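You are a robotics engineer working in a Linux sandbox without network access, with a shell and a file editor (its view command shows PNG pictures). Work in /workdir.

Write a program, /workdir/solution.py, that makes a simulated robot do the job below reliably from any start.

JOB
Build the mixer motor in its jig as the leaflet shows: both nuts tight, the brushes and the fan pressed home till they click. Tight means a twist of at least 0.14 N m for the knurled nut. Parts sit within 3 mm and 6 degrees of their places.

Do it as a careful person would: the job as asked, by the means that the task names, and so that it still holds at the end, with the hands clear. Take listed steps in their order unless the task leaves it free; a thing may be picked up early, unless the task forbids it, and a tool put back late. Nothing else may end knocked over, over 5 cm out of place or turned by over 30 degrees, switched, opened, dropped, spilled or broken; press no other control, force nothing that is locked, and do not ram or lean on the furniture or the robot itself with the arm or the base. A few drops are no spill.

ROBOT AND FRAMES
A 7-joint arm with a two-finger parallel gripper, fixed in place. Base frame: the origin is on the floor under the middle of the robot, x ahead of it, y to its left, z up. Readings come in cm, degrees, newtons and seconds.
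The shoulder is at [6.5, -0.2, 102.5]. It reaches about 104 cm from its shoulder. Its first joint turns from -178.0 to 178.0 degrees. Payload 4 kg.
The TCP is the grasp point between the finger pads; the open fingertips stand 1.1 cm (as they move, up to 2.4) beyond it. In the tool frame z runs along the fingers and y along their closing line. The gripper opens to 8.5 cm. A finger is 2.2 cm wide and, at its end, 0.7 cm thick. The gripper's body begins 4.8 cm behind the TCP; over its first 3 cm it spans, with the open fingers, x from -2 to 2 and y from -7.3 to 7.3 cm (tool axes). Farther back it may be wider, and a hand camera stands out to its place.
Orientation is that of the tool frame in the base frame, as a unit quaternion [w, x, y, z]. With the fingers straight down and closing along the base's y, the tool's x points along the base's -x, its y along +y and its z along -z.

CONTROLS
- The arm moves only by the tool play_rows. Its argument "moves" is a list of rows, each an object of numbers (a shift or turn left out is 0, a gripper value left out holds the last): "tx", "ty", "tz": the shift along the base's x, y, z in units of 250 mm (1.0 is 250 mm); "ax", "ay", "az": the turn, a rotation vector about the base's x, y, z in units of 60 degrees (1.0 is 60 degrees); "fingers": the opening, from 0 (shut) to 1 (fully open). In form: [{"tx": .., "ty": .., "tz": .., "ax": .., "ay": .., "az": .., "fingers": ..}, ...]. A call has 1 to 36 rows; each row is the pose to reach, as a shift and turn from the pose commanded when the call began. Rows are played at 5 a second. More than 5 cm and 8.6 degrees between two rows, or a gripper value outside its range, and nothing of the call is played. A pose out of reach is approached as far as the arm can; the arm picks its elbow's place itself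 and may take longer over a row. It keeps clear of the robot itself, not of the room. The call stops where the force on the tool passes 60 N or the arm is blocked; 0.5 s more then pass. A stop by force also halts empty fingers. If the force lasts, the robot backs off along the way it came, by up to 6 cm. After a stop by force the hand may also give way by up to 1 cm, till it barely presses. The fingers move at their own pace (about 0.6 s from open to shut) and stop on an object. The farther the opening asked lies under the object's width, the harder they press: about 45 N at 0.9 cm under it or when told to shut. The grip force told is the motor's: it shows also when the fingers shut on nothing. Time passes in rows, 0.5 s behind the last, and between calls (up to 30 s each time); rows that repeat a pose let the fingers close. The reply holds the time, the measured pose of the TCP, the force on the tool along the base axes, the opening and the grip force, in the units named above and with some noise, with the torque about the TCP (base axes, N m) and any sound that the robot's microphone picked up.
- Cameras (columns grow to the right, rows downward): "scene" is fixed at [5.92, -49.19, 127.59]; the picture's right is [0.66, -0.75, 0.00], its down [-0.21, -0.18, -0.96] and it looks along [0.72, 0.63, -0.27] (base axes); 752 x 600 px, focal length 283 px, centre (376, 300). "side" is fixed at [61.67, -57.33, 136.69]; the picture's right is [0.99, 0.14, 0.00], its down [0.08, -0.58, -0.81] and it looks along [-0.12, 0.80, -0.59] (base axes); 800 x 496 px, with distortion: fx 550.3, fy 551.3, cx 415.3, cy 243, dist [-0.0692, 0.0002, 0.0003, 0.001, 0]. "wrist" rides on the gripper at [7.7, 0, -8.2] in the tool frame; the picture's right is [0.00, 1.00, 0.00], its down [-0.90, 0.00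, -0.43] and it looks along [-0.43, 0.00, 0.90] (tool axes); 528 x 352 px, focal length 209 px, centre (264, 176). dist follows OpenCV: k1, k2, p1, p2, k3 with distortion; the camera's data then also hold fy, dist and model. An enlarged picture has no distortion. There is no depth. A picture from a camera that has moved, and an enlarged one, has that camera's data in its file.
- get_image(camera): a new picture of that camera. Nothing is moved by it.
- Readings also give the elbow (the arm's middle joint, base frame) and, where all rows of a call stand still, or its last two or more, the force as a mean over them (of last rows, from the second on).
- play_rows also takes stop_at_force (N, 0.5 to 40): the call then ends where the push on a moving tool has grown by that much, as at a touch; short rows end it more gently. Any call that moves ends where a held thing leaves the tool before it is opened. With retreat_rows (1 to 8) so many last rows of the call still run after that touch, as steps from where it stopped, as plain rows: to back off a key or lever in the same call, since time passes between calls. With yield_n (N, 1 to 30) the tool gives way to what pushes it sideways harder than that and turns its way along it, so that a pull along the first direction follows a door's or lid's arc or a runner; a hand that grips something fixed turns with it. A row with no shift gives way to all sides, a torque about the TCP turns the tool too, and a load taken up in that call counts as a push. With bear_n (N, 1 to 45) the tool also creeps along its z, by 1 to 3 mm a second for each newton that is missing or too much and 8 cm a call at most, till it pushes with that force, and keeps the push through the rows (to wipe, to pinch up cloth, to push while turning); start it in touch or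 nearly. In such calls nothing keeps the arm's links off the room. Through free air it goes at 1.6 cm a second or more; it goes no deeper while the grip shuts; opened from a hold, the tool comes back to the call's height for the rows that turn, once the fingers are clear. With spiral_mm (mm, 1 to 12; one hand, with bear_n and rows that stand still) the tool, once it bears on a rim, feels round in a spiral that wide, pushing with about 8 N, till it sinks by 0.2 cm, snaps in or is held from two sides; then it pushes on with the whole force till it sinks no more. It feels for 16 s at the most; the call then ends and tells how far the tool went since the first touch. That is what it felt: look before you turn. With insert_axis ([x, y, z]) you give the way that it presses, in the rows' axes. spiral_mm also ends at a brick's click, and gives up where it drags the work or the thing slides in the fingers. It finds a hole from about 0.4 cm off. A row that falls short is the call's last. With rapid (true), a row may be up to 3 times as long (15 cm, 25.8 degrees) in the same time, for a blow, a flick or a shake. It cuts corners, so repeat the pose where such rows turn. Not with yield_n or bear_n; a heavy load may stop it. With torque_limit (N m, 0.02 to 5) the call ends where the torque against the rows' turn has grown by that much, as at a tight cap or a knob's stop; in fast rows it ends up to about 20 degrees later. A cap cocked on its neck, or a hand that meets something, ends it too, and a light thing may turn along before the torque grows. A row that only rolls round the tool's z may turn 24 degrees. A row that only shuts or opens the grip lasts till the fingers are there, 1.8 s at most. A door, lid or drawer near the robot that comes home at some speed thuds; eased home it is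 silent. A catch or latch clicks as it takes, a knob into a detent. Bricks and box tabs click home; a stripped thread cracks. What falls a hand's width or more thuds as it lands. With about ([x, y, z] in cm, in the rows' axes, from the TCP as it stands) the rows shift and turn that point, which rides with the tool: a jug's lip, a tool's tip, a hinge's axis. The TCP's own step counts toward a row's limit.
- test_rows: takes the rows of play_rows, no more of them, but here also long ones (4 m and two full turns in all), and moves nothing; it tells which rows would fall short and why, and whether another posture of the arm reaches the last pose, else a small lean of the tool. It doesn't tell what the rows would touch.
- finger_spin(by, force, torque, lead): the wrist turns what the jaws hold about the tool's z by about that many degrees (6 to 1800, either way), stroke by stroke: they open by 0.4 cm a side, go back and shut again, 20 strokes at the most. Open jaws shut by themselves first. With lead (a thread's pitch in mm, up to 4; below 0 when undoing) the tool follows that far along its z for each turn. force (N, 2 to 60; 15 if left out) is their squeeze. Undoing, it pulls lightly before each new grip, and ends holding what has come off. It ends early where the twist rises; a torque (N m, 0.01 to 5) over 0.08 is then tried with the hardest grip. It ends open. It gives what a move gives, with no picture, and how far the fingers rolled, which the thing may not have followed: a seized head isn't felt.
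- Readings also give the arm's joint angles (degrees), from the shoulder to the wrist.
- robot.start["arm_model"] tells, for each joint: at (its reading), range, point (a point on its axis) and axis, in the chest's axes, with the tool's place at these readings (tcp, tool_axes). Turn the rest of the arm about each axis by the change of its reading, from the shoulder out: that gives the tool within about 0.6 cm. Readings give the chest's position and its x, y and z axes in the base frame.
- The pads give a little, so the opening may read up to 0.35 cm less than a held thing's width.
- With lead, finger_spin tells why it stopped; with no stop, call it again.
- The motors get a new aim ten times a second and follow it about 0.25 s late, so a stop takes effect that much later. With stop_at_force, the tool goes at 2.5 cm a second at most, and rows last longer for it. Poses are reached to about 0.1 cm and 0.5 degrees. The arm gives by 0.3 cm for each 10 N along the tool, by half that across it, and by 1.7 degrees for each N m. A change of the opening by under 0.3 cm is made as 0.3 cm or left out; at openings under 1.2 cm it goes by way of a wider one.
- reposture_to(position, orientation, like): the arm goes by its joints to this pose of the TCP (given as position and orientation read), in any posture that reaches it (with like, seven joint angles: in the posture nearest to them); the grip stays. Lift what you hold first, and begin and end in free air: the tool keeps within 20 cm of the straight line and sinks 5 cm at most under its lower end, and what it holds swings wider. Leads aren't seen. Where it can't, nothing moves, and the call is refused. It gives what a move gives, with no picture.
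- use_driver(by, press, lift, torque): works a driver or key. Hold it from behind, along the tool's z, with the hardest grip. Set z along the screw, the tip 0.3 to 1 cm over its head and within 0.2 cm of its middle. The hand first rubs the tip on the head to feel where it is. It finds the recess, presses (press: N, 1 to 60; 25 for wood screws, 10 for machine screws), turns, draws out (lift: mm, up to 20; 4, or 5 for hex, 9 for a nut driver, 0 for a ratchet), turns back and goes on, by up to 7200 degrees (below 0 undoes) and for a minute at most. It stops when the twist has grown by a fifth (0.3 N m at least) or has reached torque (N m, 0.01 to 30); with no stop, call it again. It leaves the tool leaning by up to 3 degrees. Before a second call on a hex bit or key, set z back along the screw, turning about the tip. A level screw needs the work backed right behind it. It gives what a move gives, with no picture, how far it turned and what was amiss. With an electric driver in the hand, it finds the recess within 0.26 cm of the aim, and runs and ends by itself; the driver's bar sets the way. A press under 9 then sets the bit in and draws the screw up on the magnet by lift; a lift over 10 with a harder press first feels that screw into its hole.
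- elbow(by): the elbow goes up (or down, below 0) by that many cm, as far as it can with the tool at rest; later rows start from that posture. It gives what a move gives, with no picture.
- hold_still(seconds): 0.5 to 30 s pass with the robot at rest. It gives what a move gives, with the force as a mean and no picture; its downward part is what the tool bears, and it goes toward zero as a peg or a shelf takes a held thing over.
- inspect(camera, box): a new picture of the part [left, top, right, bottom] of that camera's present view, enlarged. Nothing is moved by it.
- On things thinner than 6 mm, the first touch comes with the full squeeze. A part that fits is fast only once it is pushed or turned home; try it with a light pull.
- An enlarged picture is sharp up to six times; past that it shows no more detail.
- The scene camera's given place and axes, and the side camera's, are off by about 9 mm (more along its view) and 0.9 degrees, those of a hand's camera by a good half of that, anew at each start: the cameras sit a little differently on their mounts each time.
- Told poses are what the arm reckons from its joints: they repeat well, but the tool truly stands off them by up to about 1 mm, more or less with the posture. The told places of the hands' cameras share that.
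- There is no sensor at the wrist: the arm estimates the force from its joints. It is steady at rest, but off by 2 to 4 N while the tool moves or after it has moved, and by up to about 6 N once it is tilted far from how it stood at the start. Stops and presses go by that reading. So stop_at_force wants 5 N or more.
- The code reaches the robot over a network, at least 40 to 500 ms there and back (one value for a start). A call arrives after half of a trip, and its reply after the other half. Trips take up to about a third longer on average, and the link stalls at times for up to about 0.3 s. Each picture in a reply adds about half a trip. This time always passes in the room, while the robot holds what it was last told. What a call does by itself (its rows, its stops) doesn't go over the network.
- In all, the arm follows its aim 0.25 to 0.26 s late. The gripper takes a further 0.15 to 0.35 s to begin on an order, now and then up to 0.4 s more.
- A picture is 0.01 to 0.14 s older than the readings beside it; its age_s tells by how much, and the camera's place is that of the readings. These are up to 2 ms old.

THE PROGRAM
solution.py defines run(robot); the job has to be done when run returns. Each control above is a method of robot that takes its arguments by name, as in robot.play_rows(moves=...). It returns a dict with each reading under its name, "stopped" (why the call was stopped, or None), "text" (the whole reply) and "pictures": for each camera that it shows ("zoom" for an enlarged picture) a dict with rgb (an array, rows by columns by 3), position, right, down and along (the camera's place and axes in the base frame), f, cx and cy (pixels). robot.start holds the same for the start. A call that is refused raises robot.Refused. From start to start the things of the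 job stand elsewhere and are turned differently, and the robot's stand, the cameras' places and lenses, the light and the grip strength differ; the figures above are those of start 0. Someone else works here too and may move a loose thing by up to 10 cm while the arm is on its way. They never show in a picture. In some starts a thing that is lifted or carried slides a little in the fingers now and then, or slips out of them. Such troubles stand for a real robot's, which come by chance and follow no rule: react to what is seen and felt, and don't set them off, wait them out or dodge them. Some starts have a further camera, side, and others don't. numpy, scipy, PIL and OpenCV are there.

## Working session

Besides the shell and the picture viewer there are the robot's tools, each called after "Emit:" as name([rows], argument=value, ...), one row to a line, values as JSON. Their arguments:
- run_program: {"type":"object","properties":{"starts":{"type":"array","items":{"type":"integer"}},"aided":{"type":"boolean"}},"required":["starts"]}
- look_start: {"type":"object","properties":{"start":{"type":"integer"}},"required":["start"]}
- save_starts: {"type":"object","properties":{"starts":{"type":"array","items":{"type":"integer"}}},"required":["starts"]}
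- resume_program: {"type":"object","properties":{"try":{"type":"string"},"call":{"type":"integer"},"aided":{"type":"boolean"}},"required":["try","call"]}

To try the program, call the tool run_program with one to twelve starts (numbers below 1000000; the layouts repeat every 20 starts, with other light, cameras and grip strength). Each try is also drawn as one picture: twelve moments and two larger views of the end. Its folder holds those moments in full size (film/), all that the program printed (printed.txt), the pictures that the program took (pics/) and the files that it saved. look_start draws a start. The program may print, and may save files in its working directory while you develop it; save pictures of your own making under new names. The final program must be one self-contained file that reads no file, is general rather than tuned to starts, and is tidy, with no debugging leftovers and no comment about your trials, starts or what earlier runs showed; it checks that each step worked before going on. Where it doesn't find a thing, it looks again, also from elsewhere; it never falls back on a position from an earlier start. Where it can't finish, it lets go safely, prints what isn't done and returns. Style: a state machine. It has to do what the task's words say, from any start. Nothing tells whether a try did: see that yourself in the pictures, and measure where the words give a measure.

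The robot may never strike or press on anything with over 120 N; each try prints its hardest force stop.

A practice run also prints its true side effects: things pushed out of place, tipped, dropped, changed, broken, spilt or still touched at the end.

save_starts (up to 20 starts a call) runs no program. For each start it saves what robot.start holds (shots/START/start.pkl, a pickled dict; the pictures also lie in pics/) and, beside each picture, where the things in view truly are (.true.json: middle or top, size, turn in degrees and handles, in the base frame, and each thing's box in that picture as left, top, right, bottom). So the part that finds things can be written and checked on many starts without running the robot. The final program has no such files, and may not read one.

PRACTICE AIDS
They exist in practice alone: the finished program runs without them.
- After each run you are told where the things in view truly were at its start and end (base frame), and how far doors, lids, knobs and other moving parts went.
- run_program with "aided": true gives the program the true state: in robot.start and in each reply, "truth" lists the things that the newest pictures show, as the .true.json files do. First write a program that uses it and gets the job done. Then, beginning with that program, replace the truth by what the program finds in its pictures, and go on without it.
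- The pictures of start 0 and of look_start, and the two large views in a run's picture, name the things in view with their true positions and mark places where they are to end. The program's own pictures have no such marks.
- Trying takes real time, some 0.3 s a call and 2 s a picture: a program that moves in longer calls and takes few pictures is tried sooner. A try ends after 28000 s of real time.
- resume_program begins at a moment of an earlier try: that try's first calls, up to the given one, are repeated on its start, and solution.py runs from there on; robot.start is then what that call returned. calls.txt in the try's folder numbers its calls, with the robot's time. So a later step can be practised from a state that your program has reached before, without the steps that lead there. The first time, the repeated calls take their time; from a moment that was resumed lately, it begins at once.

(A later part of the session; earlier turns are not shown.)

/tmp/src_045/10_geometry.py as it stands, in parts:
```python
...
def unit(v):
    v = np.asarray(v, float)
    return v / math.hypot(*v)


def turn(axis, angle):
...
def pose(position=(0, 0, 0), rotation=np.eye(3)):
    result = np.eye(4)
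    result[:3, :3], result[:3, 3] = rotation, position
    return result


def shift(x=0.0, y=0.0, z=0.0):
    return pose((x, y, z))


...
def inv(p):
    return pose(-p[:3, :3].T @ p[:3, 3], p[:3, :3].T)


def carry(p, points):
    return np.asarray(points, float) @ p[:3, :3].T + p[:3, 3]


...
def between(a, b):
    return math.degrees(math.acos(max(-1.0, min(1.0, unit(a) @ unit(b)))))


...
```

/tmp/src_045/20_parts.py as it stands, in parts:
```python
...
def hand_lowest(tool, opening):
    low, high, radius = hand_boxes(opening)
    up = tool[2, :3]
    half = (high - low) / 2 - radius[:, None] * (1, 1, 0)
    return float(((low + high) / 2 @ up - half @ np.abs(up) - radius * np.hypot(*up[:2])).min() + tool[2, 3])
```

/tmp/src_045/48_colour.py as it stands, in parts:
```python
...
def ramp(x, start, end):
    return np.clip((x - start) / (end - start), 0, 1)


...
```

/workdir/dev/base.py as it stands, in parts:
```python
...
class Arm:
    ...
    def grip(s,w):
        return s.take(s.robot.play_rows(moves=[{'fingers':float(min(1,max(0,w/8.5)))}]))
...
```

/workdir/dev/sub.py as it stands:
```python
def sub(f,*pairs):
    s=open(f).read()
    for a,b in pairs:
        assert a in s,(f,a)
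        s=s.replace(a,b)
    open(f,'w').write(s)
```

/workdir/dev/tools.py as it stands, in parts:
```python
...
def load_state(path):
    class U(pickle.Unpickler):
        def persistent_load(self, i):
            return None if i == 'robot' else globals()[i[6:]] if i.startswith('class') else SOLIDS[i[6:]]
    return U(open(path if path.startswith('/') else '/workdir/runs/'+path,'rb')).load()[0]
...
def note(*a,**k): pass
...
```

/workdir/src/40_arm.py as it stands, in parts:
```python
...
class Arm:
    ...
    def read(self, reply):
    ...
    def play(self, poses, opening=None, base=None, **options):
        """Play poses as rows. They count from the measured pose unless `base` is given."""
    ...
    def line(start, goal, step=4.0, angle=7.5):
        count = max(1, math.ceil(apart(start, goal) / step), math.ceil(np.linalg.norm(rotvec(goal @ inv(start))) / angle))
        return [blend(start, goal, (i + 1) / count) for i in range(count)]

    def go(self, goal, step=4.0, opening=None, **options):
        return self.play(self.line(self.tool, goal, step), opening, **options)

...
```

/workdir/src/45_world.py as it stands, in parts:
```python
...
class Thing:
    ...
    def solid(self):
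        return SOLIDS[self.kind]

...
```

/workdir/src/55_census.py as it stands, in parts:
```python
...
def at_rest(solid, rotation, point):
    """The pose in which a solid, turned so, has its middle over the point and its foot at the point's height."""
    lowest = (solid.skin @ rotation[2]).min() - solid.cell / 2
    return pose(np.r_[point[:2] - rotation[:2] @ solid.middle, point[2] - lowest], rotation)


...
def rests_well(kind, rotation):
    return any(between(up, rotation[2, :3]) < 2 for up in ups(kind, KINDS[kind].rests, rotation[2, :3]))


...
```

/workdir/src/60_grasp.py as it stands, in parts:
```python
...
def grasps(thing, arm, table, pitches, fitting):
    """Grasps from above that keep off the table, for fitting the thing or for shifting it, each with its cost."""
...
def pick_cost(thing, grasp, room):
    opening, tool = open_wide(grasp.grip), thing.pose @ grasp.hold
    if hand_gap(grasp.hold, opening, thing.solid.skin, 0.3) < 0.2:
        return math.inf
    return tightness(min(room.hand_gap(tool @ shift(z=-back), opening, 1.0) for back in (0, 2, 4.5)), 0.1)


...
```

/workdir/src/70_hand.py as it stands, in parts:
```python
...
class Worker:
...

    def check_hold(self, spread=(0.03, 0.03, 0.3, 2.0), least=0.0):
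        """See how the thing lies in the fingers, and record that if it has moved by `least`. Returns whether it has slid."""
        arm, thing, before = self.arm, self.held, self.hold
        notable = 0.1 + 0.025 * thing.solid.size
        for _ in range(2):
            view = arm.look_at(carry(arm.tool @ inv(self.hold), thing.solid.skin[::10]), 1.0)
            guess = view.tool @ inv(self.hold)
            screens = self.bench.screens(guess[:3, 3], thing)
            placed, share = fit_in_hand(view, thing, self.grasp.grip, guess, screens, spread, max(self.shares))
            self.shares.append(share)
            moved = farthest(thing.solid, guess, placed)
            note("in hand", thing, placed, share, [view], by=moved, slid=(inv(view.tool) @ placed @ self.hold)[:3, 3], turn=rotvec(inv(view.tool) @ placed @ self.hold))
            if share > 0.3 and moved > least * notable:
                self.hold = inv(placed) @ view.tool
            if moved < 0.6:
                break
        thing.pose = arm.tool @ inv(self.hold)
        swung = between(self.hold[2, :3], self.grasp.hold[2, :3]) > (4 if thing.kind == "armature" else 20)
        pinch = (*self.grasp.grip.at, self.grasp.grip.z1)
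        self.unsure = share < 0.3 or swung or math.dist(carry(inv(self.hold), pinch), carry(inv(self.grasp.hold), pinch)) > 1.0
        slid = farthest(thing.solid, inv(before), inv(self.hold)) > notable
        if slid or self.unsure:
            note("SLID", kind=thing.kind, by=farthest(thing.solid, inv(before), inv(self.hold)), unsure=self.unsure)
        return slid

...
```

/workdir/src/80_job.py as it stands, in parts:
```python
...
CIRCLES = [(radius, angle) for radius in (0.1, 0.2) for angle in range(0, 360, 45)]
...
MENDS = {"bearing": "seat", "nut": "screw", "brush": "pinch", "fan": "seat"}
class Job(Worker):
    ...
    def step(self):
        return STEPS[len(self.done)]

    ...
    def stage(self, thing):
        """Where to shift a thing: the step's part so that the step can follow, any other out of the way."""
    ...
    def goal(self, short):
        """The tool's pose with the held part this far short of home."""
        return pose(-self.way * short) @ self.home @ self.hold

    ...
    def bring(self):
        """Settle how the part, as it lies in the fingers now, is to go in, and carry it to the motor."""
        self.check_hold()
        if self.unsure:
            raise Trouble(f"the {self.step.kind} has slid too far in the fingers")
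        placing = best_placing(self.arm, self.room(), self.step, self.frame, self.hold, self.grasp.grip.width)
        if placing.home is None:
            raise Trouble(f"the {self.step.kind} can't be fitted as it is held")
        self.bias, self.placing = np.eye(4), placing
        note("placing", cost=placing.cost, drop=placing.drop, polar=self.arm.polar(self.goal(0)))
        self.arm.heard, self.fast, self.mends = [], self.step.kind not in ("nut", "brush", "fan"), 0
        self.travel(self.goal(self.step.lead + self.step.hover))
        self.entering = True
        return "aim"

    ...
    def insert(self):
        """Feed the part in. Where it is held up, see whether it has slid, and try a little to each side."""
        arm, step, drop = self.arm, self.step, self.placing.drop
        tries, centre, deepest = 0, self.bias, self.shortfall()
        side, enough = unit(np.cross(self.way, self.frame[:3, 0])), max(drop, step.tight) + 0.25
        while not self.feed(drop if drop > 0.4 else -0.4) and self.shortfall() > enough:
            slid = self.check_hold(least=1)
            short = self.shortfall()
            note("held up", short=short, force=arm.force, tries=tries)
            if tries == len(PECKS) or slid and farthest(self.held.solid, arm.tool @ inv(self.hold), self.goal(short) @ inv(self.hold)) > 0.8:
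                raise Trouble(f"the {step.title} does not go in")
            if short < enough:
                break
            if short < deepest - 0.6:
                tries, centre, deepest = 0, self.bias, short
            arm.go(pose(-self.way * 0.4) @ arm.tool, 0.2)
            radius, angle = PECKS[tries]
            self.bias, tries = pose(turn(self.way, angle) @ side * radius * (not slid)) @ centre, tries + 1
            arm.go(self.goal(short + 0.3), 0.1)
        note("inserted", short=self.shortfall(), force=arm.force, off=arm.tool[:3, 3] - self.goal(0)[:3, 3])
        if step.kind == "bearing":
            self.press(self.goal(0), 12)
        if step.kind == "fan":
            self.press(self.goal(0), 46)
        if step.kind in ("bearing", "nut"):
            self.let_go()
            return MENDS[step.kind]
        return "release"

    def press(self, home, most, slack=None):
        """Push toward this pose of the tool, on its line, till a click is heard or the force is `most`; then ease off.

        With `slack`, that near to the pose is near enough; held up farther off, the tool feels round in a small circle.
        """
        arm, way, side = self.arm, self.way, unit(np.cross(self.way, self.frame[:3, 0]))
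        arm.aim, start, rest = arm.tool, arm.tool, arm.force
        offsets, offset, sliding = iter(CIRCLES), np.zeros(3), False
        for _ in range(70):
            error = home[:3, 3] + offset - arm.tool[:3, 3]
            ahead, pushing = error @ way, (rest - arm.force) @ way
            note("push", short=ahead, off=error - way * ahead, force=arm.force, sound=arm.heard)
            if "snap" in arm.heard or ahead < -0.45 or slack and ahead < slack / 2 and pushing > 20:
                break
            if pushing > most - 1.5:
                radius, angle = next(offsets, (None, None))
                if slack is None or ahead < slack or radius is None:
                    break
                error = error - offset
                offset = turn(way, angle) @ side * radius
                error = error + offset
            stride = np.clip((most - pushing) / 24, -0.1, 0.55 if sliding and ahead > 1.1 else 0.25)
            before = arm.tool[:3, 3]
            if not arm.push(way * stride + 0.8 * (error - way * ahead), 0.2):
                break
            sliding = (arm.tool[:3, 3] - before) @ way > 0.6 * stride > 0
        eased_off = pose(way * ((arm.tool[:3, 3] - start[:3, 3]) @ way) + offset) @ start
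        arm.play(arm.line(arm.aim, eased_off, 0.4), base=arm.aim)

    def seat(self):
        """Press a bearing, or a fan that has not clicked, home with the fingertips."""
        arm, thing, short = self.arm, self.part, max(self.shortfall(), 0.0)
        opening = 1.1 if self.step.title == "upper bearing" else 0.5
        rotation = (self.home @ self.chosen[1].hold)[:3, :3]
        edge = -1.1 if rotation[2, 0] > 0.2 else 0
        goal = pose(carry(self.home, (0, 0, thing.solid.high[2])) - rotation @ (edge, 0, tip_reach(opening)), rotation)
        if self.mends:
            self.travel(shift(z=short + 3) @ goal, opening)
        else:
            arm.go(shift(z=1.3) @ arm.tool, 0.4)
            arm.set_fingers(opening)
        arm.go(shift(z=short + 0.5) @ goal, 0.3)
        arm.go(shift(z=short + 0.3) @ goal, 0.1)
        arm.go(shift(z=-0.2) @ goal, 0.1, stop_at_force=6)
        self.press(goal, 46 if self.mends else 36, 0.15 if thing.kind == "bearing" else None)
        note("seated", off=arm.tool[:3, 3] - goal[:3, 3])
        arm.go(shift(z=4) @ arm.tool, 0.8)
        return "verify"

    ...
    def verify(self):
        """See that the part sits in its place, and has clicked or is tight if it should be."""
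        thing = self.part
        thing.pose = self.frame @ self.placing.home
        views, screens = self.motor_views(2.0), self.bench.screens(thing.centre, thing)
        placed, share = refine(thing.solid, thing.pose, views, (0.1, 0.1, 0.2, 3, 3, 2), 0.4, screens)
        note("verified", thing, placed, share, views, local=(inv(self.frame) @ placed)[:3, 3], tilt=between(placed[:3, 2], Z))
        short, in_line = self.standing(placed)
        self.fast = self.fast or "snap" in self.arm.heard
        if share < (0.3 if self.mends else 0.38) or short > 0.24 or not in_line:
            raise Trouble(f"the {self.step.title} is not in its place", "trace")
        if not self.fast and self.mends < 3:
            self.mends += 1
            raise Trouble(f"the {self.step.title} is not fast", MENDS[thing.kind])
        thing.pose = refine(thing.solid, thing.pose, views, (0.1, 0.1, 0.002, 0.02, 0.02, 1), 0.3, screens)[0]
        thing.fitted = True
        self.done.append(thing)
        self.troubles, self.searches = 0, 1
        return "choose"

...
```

```bash
cd /workdir && cat > /tmp/e.py <<'E'
exec(open('/workdir/dev/sub.py').read())
sub('src/80_job.py',
('''            self.press(self.goal(0), 12)
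''','''            self.press(self.goal(0), 12, 0.27 if step.title == "lower bearing" else None)
'''),
('''        With `slack`, that near to the pose is near enough; held up farther off, the tool feels round in a small circle.
        """''','''        With `slack`, a stop that near to the pose will do; held up farther off, the tool feels round in a small circle.
        Returns how far short of the pose it stopped.
        """'''),
('''offsets, offset, sliding = iter(CIRCLES), np.zeros(3), False''','''offsets, offset, gain, stride = iter(CIRCLES), np.zeros(3), 0.0, 0.0'''),
('''or slack and ahead < slack / 2 and pushing > 20:''','''or slack and ahead < slack and gain < 0.03 and pushing > 20:'''),
('''            stride = np.clip((most - pushing) / 24, -0.1, 0.55 if sliding and ahead > 1.1 else 0.25)
''','''            stride = np.clip((most - pushing) / 24, -0.1, 0.55 if gain > 0.6 * stride > 0 and ahead > 1.1 else 0.25)
'''),
('''            sliding = (arm.tool[:3, 3] - before) @ way > 0.6 * stride > 0
''','''            gain = (arm.tool[:3, 3] - before) @ way
'''),
('''        arm.play(arm.line(arm.aim, eased_off, 0.4), base=arm.aim)
''','''        arm.play(arm.line(arm.aim, eased_off, 0.4), base=arm.aim)
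        return ahead
'''),
('''        """Press a bearing, or a fan that has not clicked, home with the fingertips."""
''','''        """Press a bearing, or a fan that has not clicked, home with the fingertips; a cocked bearing also at its rim."""
'''),
('''        arm.go(shift(z=short + 0.5) @ goal, 0.3)
        arm.go(shift(z=short + 0.3) @ goal, 0.1)
        arm.go(shift(z=-0.2) @ goal, 0.1, stop_at_force=6)
        self.press(goal, 46 if self.mends else 36, 0.15 if thing.kind == "bearing" else None)
        note("seated", off=arm.tool[:3, 3] - goal[:3, 3])
''','''        for aside in ((0, 0.65, -0.65, 0) if edge else (0,))[edge and self.mends > 0:]:
            spot = pose(unit(rotation[:, 0] * (1, 1, 0)) * aside) @ goal
            arm.go(shift(z=short + 0.5) @ pose((0, 0, goal[2, 3] - arm.tool[2, 3])) @ arm.tool, 0.3)
            arm.go(shift(z=short + 0.3) @ spot, 0.15)
            arm.go(shift(z=-0.2) @ spot, 0.1, stop_at_force=6)
            left = self.press(spot, 46 if self.mends or not edge else 36, 0.07 if thing.kind == "bearing" and not aside else None)
            note("seated", aside=aside, left=left)
            if left < 0.08 and not aside:
                break
'''),
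('''        self.fast = self.fast or "snap" in self.arm.heard
''','''        if thing.kind == "bearing":
            self.fast = short < 0.06 and between(placed[:3, 2], Z) < 4
        self.fast = self.fast or thing.kind in ("brush", "fan") and "snap" in self.arm.heard
'''),
('''self.step.kind not in ("nut", "brush", "fan"), 0''','''self.step.kind not in MENDS, 0'''))
sub('src/80_job.py',
('''        for aside in ((0, 0.65, -0.65, 0) if edge else (0,))[edge and self.mends > 0:]:
            spot = pose(unit(rotation[:, 0] * (1, 1, 0)) * aside) @ goal
            arm.go(shift(z=short + 0.5) @ pose((0, 0, goal[2, 3] - arm.tool[2, 3])) @ arm.tool, 0.3)
            arm.go(shift(z=short + 0.3) @ spot, 0.15)
            arm.go(shift(z=-0.2) @ spot, 0.1, stop_at_force=6)
''','''        for aside in (0,) if not edge else (0.65, -0.65, 0) if self.mends else (0, 0.65, -0.65, 0):
            spot = pose(unit(rotation[:, 0] * (1, 1, 0)) * aside) @ goal
            arm.go(shift(z=short + 0.5) @ spot, 0.3)
            arm.go(shift(z=short + 0.3) @ spot, 0.1)
            arm.go(shift(z=-0.2) @ spot, 0.1, stop_at_force=6)
'''),
('''            if left < 0.08 and not aside:
                break
''','''            if left < 0.08 and not aside:
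                break
            arm.go(shift(z=0.6) @ arm.tool, 0.3)
'''))
sub('src/70_hand.py',
('''    def check_hold(self, spread=(0.03, 0.03, 0.3, 2.0), least=0.0):
''','''    def check_hold(self, spread=None, least=0.0):
'''),
('''        notable = 0.1 + 0.025 * thing.solid.size
''','''        notable = 0.1 + 0.025 * thing.solid.size
        if spread is None:      # seen from right above, a small thing hardly shows its height
            sight = arm.tool[:3, :3] @ (arm.eye.mount[:3, 3] - carry(inv(self.hold), thing.solid.middle))
            spread = (0.03, 0.03, 0.3 if thing.solid.size > 3 else 0.02 + 0.28 * ramp(between(sight, Z), 15, 32), 2.0)
'''))
E
python /tmp/e.py; cat > /tmp/t1.py <<'E'
exec(open('/workdir/dev/tools.py').read())
job=load_state('047_start43/s0631_11_plan.pkl'); th=job.part; print(th.pose)
st=job.stage(th); print(len(st.spots))
seen=set()
for c,g in grasps(th,job.arm,job.bench.height,range(-180,180,10),False):
    tool=th.pose@g.hold; hold=g.hold; o=[]
    for q in range(0,360,90):
        R=turn(hold[:3,1]*(1,1,0),q)
        if rests_well('brush',R) and (R@hold[:3,2])[2]<-0.45:
            first=at_rest(th.solid,R,np.zeros(3)); o.append((q,round(hand_lowest(first@hold,2.2),2),round(between((R@hold[:3,2]),-Z))))
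    if o: print(round(c,2),g.grip.at,g.pitch,np.round(hold[:3,3],2),'lean',round(between(tool[:3,2],-Z)),'pick',round(pick_cost(th,g,st.room),2),o)
E
python /tmp/t1.py | head -50
```

```text
[[-0.    -0.755  0.656 57.022]
 [-0.    -0.656 -0.755 35.941]
 [ 1.    -0.    -0.    73.717]
 [ 0.     0.     0.     1.   ]]
6
0.54 (-0.85, 0) -60 [1.17 0.   1.87] lean 30 pick 0.14 [(0, -4.46, 60)]
0.08 (-0.85, 0) -60 [1.17 0.   1.41] lean 30 pick 0.13 [(0, -4.92, 60)]
0.48 (-0.85, 0) -60 [1.17 0.   1.06] lean 30 pick 0.12 [(0, -5.27, 60)]
0.75 (-0.85, 0) -60 [1.17 0.   0.85] lean 30 pick 0.13 [(0, -5.47, 60)]
0.94 (-0.85, 0) -50 [1.08 0.   2.32] lean 40 pick 0.17 [(0, -1.99, 50)]
0.48 (-0.85, 0) -50 [1.08 0.   1.8 ] lean 40 pick 0.14 [(0, -2.51, 50)]
0.49 (-0.85, 0) -50 [1.08 0.   1.41] lean 40 pick 0.13 [(0, -2.9, 50)]
0.75 (-0.85, 0) -50 [1.08 0.   1.17] lean 40 pick 0.13 [(0, -3.14, 50)]
0.61 (-0.85, 0) -40 [0.91 0.   2.18] lean 50 pick 0.16 [(0, -0.42, 40)]
0.37 (-0.85, 0) -40 [0.91 0.   1.71] lean 50 pick 0.14 [(0, -0.88, 40)]
0.64 (-0.85, 0) -40 [0.91 0.   1.43] lean 50 pick 0.14 [(0, -1.16, 40)]
0.74 (-0.85, 0) -30 [0.67 0.   2.53] lean 60 pick 0.19 [(0, -0.16, 30)]
0.26 (-0.85, 0) -30 [0.67 0.   1.93] lean 60 pick 0.17 [(0, -0.76, 30)]
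0.65 (-0.85, 0) -30 [0.67 0.   1.57] lean 60 pick 0.14 [(0, -1.12, 30)]
0.94 (-0.85, 0) 50 [ 1.08 -0.    2.32] lean 40 pick 0.17 [(0, -0.1, 50)]
0.48 (-0.85, 0) 50 [ 1.08 -0.    1.8 ] lean 40 pick 0.14 [(0, -0.63, 50)]
0.49 (-0.85, 0) 50 [ 1.08 -0.    1.41] lean 40 pick 0.13 [(0, -1.02, 50)]
0.75 (-0.85, 0) 50 [ 1.08 -0.    1.17] lean 40 pick 0.13 [(0, -1.25, 50)]
0.54 (-0.85, 0) 60 [ 1.17 -0.    1.87] lean 30 pick 0.14 [(0, -0.32, 60)]
0.08 (-0.85, 0) 60 [ 1.17 -0.    1.41] lean 30 pick 0.13 [(0, -0.78, 60)]
0.48 (-0.85, 0) 60 [ 1.17 -0.    1.06] lean 30 pick 0.12 [(0, -1.12, 60)]
0.75 (-0.85, 0) 60 [ 1.17 -0.    0.85] lean 30 pick 0.13 [(0, -1.33, 60)]
```

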